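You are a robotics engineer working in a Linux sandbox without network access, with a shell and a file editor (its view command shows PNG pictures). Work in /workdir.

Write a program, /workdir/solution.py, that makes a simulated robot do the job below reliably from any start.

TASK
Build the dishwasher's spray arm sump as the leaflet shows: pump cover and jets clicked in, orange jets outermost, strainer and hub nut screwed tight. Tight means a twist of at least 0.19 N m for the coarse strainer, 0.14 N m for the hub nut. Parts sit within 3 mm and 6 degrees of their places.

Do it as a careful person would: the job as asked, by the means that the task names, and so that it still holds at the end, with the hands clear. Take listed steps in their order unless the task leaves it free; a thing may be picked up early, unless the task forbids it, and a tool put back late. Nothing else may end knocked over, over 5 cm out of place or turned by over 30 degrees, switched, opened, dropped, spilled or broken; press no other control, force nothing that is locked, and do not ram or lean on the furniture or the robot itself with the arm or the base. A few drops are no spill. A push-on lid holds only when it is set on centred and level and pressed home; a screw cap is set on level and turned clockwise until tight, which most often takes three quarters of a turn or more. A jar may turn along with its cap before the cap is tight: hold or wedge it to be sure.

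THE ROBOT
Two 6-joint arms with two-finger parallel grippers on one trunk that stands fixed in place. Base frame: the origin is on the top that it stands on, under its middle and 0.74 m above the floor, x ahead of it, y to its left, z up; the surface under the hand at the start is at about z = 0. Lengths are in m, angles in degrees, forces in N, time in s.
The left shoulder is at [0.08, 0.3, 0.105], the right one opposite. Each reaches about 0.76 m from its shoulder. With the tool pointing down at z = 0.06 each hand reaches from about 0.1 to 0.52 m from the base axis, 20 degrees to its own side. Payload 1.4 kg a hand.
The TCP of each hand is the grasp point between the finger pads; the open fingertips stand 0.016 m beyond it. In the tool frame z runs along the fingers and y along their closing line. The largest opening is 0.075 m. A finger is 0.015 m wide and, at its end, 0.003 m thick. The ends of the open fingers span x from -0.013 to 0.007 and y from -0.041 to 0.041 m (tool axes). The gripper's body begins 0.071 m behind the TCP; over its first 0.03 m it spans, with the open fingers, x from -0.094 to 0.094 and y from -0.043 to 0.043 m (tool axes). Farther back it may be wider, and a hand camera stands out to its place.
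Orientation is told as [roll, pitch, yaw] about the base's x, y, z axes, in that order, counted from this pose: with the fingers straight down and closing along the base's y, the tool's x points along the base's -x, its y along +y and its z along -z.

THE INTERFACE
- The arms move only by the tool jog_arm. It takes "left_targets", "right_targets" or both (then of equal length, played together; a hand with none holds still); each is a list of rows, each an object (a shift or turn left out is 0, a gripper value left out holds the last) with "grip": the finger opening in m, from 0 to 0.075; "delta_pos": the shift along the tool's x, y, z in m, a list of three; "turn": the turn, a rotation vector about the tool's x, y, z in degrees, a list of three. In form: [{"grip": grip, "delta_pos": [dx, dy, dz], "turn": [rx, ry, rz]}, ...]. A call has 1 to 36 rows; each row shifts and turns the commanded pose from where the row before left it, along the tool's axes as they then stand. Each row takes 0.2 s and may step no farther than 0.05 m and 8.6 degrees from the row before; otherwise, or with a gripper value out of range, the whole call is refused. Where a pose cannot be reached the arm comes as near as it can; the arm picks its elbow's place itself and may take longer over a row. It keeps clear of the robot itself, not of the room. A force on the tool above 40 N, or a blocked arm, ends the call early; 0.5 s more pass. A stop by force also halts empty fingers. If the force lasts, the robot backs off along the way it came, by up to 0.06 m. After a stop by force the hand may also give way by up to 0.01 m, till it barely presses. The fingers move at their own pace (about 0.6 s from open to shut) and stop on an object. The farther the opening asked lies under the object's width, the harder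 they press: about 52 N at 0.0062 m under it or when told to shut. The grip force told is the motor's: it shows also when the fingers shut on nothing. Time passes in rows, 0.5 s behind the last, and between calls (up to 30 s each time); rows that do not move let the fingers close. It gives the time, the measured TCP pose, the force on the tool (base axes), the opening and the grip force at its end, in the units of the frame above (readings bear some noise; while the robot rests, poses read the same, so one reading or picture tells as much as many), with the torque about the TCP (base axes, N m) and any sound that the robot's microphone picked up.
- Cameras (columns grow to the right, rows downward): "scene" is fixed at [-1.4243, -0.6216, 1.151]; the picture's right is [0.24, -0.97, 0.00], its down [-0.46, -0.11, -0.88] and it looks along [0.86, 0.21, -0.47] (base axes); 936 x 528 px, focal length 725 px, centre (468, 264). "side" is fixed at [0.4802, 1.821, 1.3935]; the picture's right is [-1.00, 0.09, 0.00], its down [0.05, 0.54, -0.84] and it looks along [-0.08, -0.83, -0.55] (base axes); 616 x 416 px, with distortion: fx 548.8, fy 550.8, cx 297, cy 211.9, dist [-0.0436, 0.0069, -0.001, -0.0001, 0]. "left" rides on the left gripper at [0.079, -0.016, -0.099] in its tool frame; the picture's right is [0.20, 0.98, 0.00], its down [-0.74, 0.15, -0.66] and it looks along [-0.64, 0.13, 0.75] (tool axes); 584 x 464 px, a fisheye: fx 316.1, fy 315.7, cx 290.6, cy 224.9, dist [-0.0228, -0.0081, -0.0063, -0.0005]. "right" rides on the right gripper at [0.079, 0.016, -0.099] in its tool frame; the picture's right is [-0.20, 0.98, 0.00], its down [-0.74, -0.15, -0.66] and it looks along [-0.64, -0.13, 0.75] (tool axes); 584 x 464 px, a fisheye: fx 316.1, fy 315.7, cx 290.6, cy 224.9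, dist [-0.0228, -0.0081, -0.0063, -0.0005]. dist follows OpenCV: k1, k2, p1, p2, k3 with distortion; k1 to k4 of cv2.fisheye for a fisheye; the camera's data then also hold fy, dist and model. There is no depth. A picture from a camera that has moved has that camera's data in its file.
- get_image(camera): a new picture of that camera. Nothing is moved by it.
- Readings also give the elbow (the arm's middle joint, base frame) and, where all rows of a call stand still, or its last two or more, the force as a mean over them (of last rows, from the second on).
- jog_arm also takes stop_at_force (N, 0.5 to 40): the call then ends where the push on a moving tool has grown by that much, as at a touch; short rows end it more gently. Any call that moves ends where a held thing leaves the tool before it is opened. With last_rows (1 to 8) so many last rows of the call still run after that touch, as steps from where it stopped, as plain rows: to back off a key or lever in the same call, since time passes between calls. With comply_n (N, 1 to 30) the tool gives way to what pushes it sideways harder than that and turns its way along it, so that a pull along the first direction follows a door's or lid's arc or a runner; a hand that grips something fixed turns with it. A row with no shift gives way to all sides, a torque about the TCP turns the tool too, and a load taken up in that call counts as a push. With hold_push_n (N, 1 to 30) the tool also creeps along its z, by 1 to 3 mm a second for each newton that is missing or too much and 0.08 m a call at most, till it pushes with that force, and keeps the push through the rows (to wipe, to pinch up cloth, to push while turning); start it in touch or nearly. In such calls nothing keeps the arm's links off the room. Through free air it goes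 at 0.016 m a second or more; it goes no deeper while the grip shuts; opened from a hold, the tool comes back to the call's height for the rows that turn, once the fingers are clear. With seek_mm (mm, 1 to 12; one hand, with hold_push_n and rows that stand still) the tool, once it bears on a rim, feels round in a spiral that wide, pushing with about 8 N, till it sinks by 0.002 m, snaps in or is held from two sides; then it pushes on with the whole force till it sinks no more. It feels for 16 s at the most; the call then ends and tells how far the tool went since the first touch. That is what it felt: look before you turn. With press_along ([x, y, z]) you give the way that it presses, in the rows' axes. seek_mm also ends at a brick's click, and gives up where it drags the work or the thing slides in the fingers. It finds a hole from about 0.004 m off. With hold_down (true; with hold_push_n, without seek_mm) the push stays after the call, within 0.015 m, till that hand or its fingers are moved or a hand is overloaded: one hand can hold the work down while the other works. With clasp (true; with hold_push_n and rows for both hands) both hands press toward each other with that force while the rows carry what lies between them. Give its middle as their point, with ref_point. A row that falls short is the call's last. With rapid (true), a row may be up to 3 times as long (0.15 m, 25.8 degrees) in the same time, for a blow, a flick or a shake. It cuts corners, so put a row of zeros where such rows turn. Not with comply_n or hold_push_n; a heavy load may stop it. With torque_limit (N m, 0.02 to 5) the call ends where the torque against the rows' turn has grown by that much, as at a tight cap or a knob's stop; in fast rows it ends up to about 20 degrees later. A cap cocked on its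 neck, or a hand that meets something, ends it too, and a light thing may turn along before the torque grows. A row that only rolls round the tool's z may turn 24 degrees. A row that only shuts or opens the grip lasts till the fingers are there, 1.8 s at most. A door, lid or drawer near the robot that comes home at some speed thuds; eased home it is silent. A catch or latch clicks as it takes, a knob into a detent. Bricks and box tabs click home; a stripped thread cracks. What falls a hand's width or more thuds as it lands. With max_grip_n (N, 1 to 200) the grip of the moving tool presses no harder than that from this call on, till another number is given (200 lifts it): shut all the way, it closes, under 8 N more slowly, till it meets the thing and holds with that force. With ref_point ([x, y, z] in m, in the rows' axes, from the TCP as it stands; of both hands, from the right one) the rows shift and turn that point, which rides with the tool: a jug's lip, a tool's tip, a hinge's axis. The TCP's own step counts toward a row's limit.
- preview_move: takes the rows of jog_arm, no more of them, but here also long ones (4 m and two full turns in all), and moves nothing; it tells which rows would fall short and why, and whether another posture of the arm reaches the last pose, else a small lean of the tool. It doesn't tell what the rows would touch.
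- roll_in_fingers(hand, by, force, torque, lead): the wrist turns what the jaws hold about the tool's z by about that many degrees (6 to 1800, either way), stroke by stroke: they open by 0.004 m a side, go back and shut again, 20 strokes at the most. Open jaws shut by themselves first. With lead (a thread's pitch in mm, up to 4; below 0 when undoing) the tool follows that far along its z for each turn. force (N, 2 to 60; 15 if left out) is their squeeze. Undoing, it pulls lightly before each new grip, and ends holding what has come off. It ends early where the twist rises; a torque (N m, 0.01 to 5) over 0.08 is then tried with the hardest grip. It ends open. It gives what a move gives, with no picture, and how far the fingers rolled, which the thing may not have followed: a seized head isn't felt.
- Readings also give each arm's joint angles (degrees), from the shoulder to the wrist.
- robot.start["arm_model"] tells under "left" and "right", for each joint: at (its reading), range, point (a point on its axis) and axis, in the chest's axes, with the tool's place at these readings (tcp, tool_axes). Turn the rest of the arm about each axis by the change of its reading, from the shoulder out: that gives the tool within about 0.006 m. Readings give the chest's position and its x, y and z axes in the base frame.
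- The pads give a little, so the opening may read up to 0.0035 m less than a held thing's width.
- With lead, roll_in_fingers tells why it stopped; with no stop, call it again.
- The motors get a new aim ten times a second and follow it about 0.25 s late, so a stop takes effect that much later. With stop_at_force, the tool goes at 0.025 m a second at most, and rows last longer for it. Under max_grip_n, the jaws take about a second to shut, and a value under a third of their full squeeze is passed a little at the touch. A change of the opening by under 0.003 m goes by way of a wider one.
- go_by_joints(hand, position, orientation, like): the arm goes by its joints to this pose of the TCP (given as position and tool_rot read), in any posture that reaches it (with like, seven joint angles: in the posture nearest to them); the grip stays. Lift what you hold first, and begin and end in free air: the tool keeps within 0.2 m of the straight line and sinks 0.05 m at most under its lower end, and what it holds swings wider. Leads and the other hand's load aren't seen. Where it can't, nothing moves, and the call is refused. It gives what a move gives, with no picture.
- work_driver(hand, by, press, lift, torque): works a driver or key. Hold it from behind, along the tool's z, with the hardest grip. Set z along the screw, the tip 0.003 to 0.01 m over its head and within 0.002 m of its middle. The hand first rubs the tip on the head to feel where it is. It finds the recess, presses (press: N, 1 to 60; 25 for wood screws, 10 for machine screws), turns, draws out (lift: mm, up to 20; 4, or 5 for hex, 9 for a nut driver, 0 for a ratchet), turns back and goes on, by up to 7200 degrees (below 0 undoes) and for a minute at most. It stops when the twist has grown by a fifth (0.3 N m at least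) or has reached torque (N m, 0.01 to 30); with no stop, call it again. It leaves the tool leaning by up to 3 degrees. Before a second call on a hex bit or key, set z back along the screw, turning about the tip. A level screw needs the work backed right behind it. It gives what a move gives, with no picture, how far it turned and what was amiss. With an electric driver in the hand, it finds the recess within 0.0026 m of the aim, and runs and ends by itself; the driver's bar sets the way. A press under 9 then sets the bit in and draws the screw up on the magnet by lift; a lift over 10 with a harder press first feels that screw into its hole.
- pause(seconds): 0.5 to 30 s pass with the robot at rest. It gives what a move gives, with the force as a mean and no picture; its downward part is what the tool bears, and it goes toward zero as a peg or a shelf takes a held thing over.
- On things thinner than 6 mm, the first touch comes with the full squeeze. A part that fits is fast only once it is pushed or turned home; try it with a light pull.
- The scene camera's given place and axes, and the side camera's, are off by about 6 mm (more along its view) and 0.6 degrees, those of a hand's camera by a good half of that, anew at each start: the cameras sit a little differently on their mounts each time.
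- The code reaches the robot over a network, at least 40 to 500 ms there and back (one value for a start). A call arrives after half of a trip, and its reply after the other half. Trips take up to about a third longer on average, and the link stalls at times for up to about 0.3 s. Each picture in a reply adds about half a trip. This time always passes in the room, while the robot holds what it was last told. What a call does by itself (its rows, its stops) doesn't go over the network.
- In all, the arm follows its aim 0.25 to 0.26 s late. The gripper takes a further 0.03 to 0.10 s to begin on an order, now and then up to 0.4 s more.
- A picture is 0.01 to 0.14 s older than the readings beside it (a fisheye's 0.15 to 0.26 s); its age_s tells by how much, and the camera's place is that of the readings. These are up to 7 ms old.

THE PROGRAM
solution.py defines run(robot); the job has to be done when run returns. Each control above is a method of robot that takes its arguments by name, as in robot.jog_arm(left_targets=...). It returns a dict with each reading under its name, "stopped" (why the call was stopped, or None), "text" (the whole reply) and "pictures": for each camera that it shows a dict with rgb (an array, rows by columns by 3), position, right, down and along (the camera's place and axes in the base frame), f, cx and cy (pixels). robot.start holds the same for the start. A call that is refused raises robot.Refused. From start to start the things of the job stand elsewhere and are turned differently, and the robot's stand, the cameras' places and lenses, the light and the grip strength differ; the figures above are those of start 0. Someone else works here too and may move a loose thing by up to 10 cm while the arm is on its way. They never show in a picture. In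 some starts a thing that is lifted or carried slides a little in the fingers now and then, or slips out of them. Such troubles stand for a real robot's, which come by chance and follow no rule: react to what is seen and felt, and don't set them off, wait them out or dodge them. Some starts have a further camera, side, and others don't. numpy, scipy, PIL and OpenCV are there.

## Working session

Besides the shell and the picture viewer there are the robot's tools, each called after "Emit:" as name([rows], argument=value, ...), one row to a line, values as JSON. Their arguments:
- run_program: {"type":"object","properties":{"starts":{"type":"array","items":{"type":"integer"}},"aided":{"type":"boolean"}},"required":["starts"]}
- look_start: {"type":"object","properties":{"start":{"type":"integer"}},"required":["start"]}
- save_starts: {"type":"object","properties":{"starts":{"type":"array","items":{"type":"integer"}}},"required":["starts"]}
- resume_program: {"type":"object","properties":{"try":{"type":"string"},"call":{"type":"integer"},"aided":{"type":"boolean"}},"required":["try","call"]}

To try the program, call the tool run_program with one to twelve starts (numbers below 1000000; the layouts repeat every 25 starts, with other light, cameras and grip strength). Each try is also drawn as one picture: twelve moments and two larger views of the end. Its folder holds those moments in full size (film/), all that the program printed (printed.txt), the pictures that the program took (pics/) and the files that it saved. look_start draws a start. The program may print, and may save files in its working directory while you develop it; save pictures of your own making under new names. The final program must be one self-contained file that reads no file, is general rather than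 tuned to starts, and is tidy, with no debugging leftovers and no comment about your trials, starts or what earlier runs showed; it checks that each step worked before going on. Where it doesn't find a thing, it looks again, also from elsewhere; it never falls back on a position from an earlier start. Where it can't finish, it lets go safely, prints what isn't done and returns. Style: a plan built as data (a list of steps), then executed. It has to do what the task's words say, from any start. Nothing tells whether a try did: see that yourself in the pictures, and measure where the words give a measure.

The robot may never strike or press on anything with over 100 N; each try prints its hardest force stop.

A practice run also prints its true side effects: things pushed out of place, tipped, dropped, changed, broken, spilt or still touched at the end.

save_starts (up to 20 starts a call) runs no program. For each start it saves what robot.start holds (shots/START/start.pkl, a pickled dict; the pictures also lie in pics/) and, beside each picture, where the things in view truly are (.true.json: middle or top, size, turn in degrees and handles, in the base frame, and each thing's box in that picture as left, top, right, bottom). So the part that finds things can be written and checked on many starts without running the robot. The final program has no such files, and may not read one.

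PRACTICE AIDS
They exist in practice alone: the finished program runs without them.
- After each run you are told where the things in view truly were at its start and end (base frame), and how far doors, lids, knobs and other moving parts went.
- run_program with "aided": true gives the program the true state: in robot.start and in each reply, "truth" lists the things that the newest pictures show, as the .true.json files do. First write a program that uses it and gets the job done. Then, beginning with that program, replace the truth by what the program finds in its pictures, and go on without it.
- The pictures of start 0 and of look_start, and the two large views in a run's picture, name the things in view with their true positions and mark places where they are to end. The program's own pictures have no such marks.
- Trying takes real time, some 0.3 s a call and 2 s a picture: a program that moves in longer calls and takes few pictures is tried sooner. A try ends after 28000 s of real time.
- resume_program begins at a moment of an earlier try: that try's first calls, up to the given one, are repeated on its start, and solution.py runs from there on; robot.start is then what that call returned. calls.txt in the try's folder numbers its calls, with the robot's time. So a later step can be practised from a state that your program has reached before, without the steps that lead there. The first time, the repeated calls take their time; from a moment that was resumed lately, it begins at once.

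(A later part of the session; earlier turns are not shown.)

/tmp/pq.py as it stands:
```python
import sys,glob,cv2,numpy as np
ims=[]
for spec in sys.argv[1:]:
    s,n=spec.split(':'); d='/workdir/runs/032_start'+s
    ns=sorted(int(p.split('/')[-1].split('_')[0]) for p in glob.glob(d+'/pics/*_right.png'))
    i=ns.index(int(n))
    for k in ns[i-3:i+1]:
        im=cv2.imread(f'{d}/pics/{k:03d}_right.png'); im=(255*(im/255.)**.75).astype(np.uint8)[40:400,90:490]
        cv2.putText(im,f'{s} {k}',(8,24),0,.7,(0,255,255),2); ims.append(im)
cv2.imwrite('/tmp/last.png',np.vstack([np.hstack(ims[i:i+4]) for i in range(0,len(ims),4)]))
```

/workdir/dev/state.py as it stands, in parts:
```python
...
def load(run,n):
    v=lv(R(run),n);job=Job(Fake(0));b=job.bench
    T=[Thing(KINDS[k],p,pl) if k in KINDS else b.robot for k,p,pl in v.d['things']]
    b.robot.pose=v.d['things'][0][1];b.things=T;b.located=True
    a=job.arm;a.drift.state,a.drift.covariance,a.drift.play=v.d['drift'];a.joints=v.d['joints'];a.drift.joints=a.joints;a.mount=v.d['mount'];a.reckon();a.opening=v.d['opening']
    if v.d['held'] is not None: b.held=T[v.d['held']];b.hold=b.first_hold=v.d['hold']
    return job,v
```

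View /tmp/last2.png

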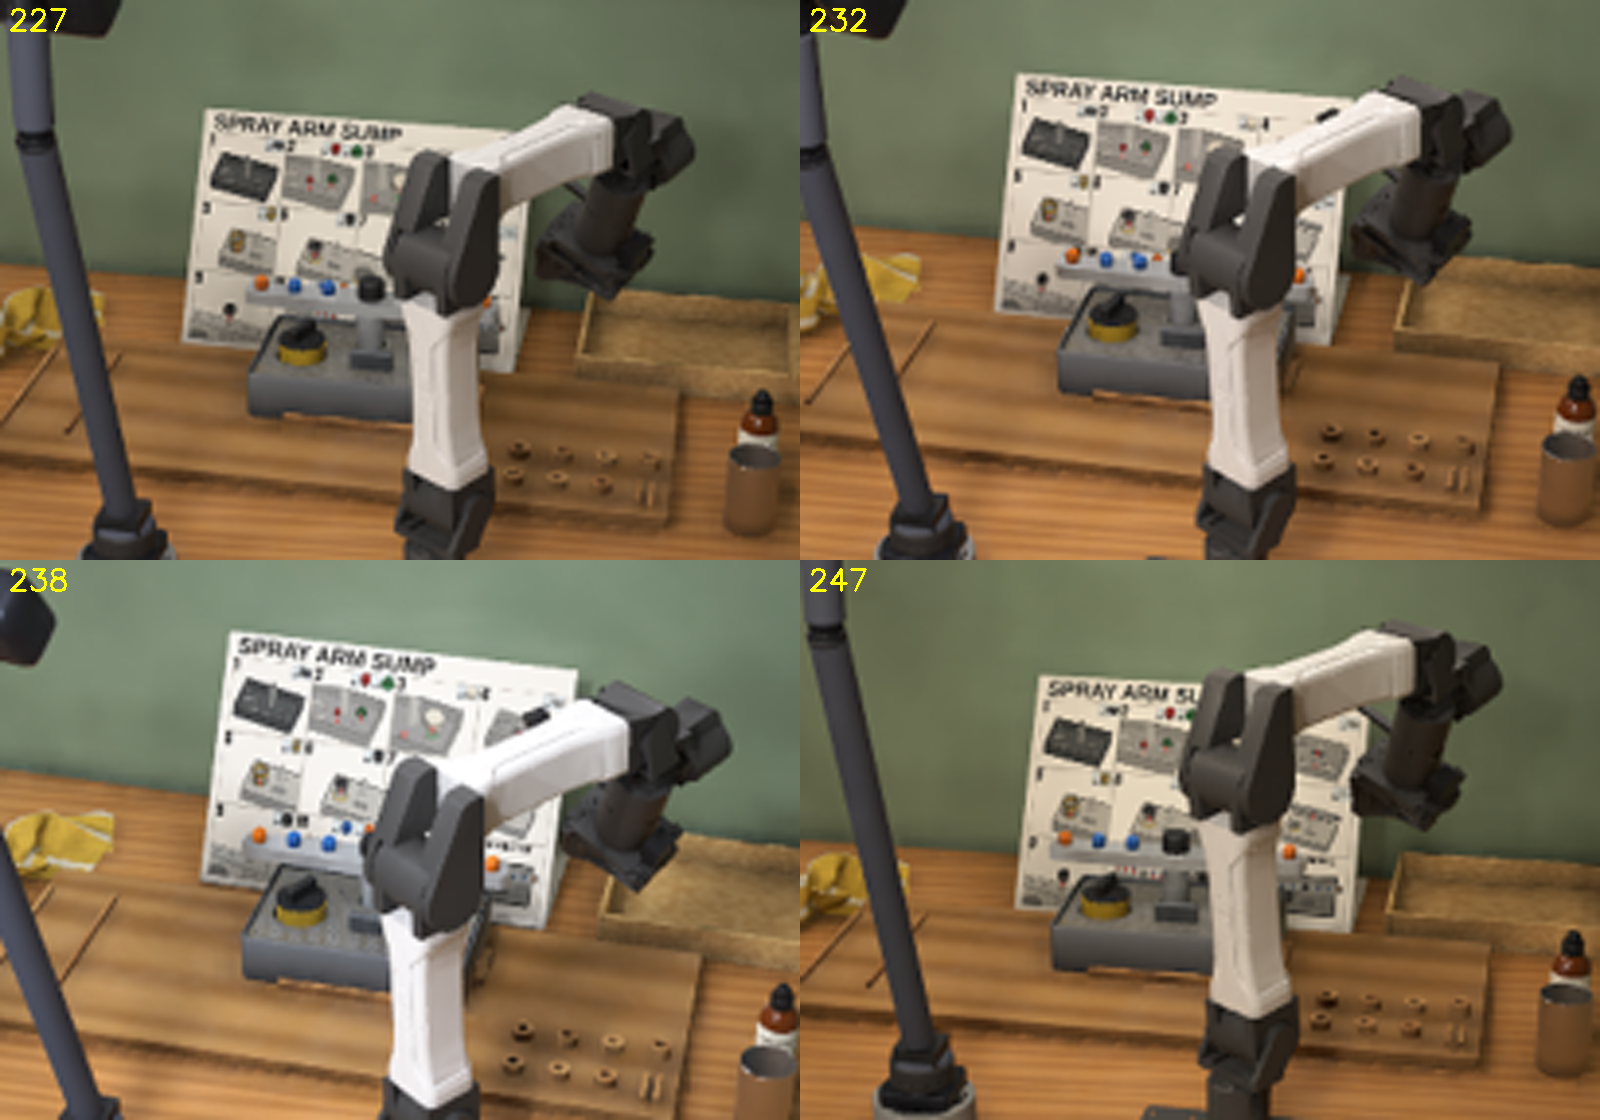

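View /tmp/last.png

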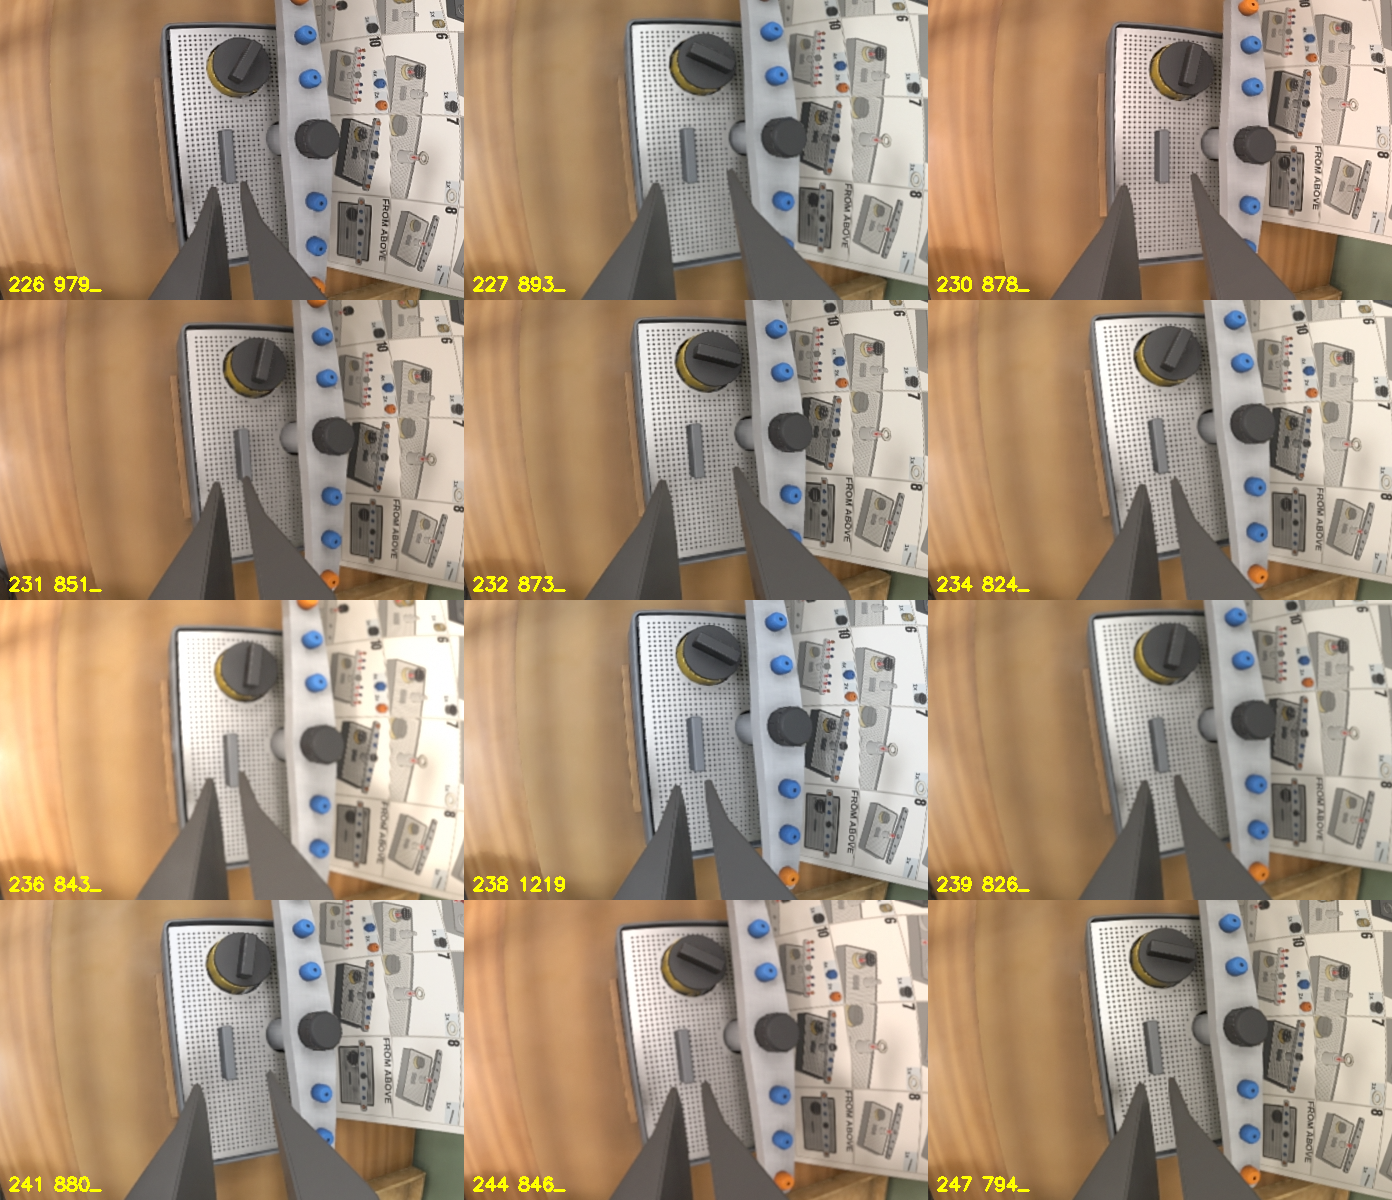

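```bash
cd /workdir; dev/py - <<'EOF'
import glob,json,numpy as np
out=[]
for p in sorted(glob.glob('/workdir/runs/032_start238/pics/*_right.json'),key=lambda s:int(s.split('/')[-1].split('_')[0])):
    d=json.load(open(p)); out.append((int(p.split('/')[-1].split('_')[0]),np.array(d['position'])))
print([n for n,p in out if np.linalg.norm(p-out[-1][1])<0.05])
EOF
dev/py /tmp/pq.py 230:371 227:359 231:164 232:243; cmp solution.py old/solution_031.py && echo "solution.py is the tested file"
```

```text
[4, 268, 984, 1000, 1007, 1066, 1135, 1208, 1219]
solution.py is the tested file
```

View /tmp/last.png

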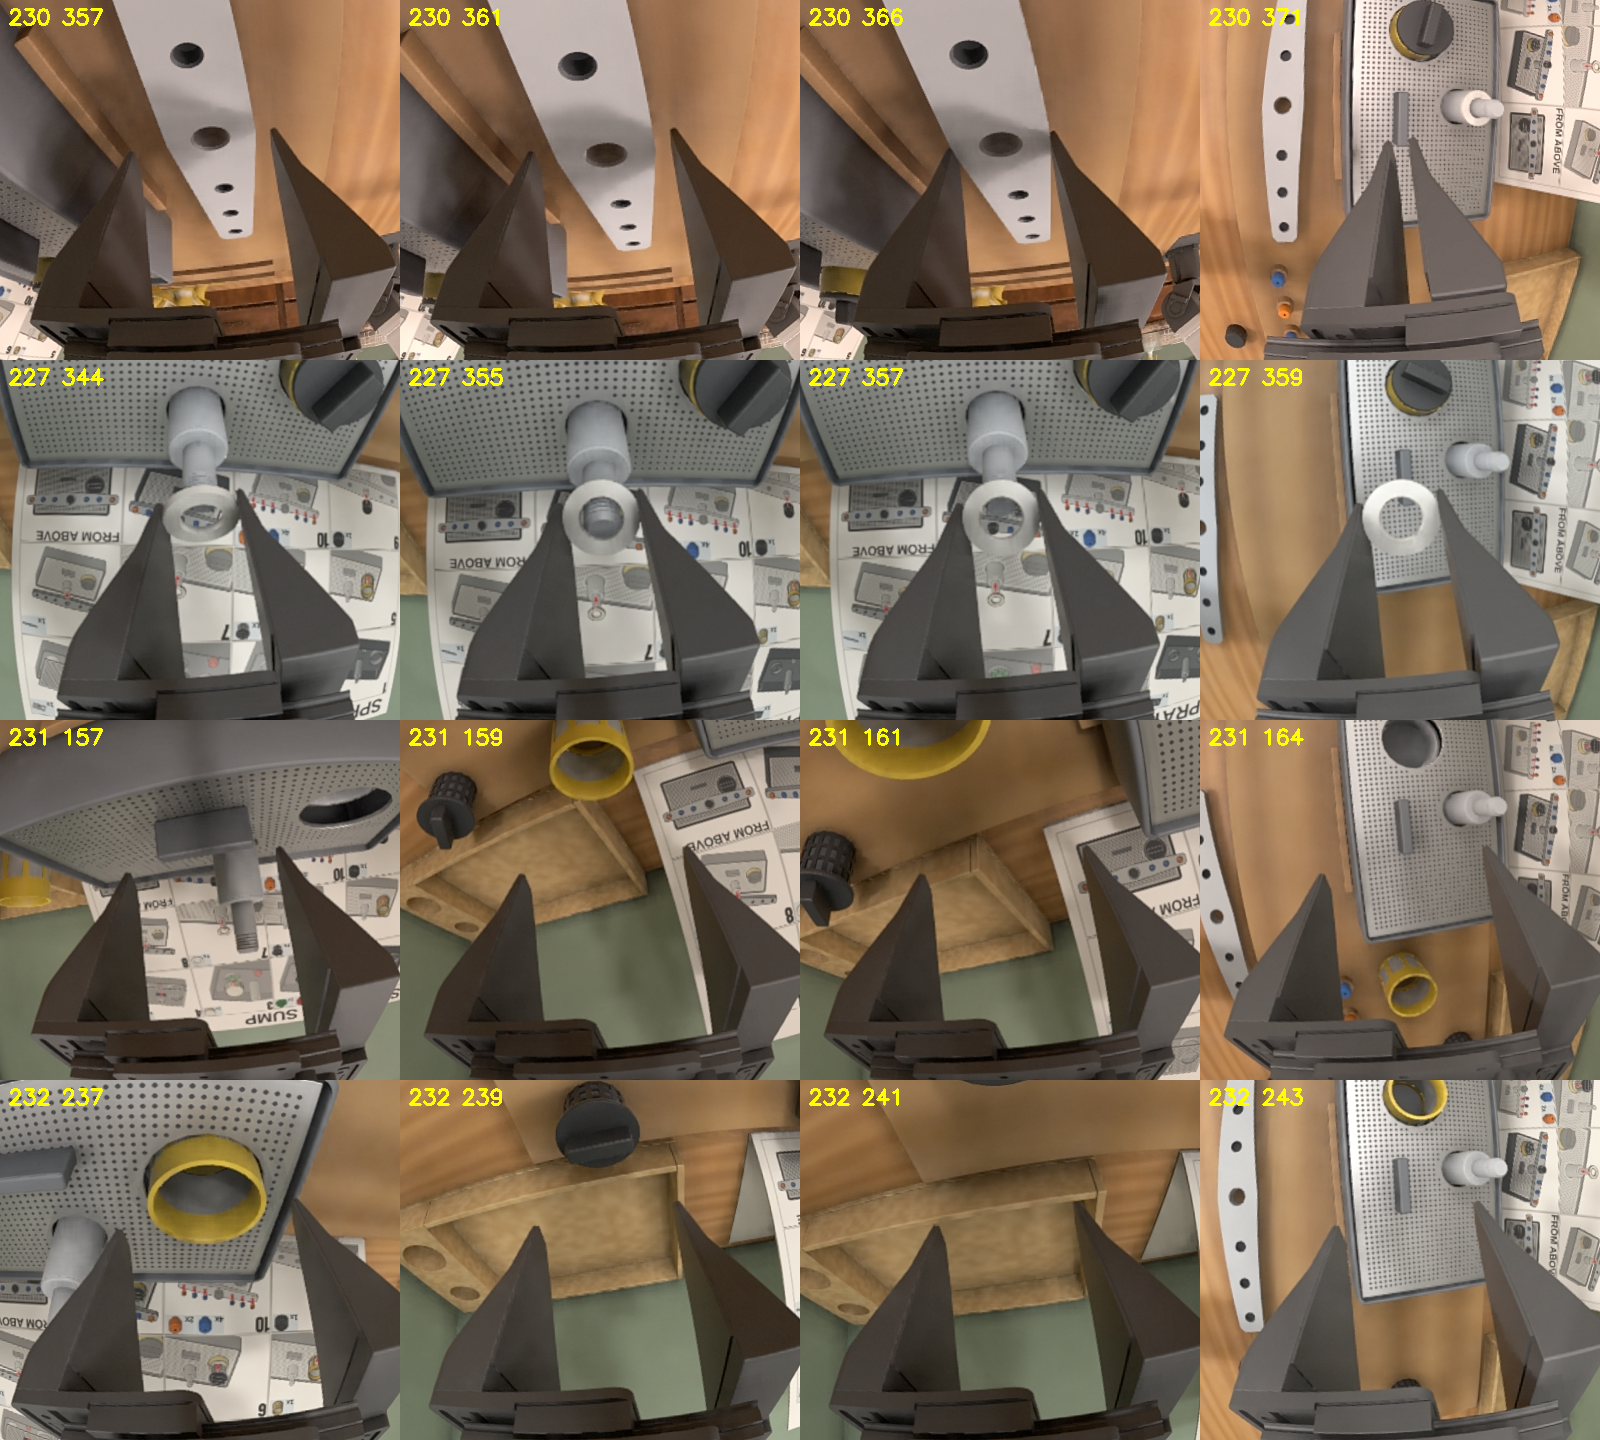

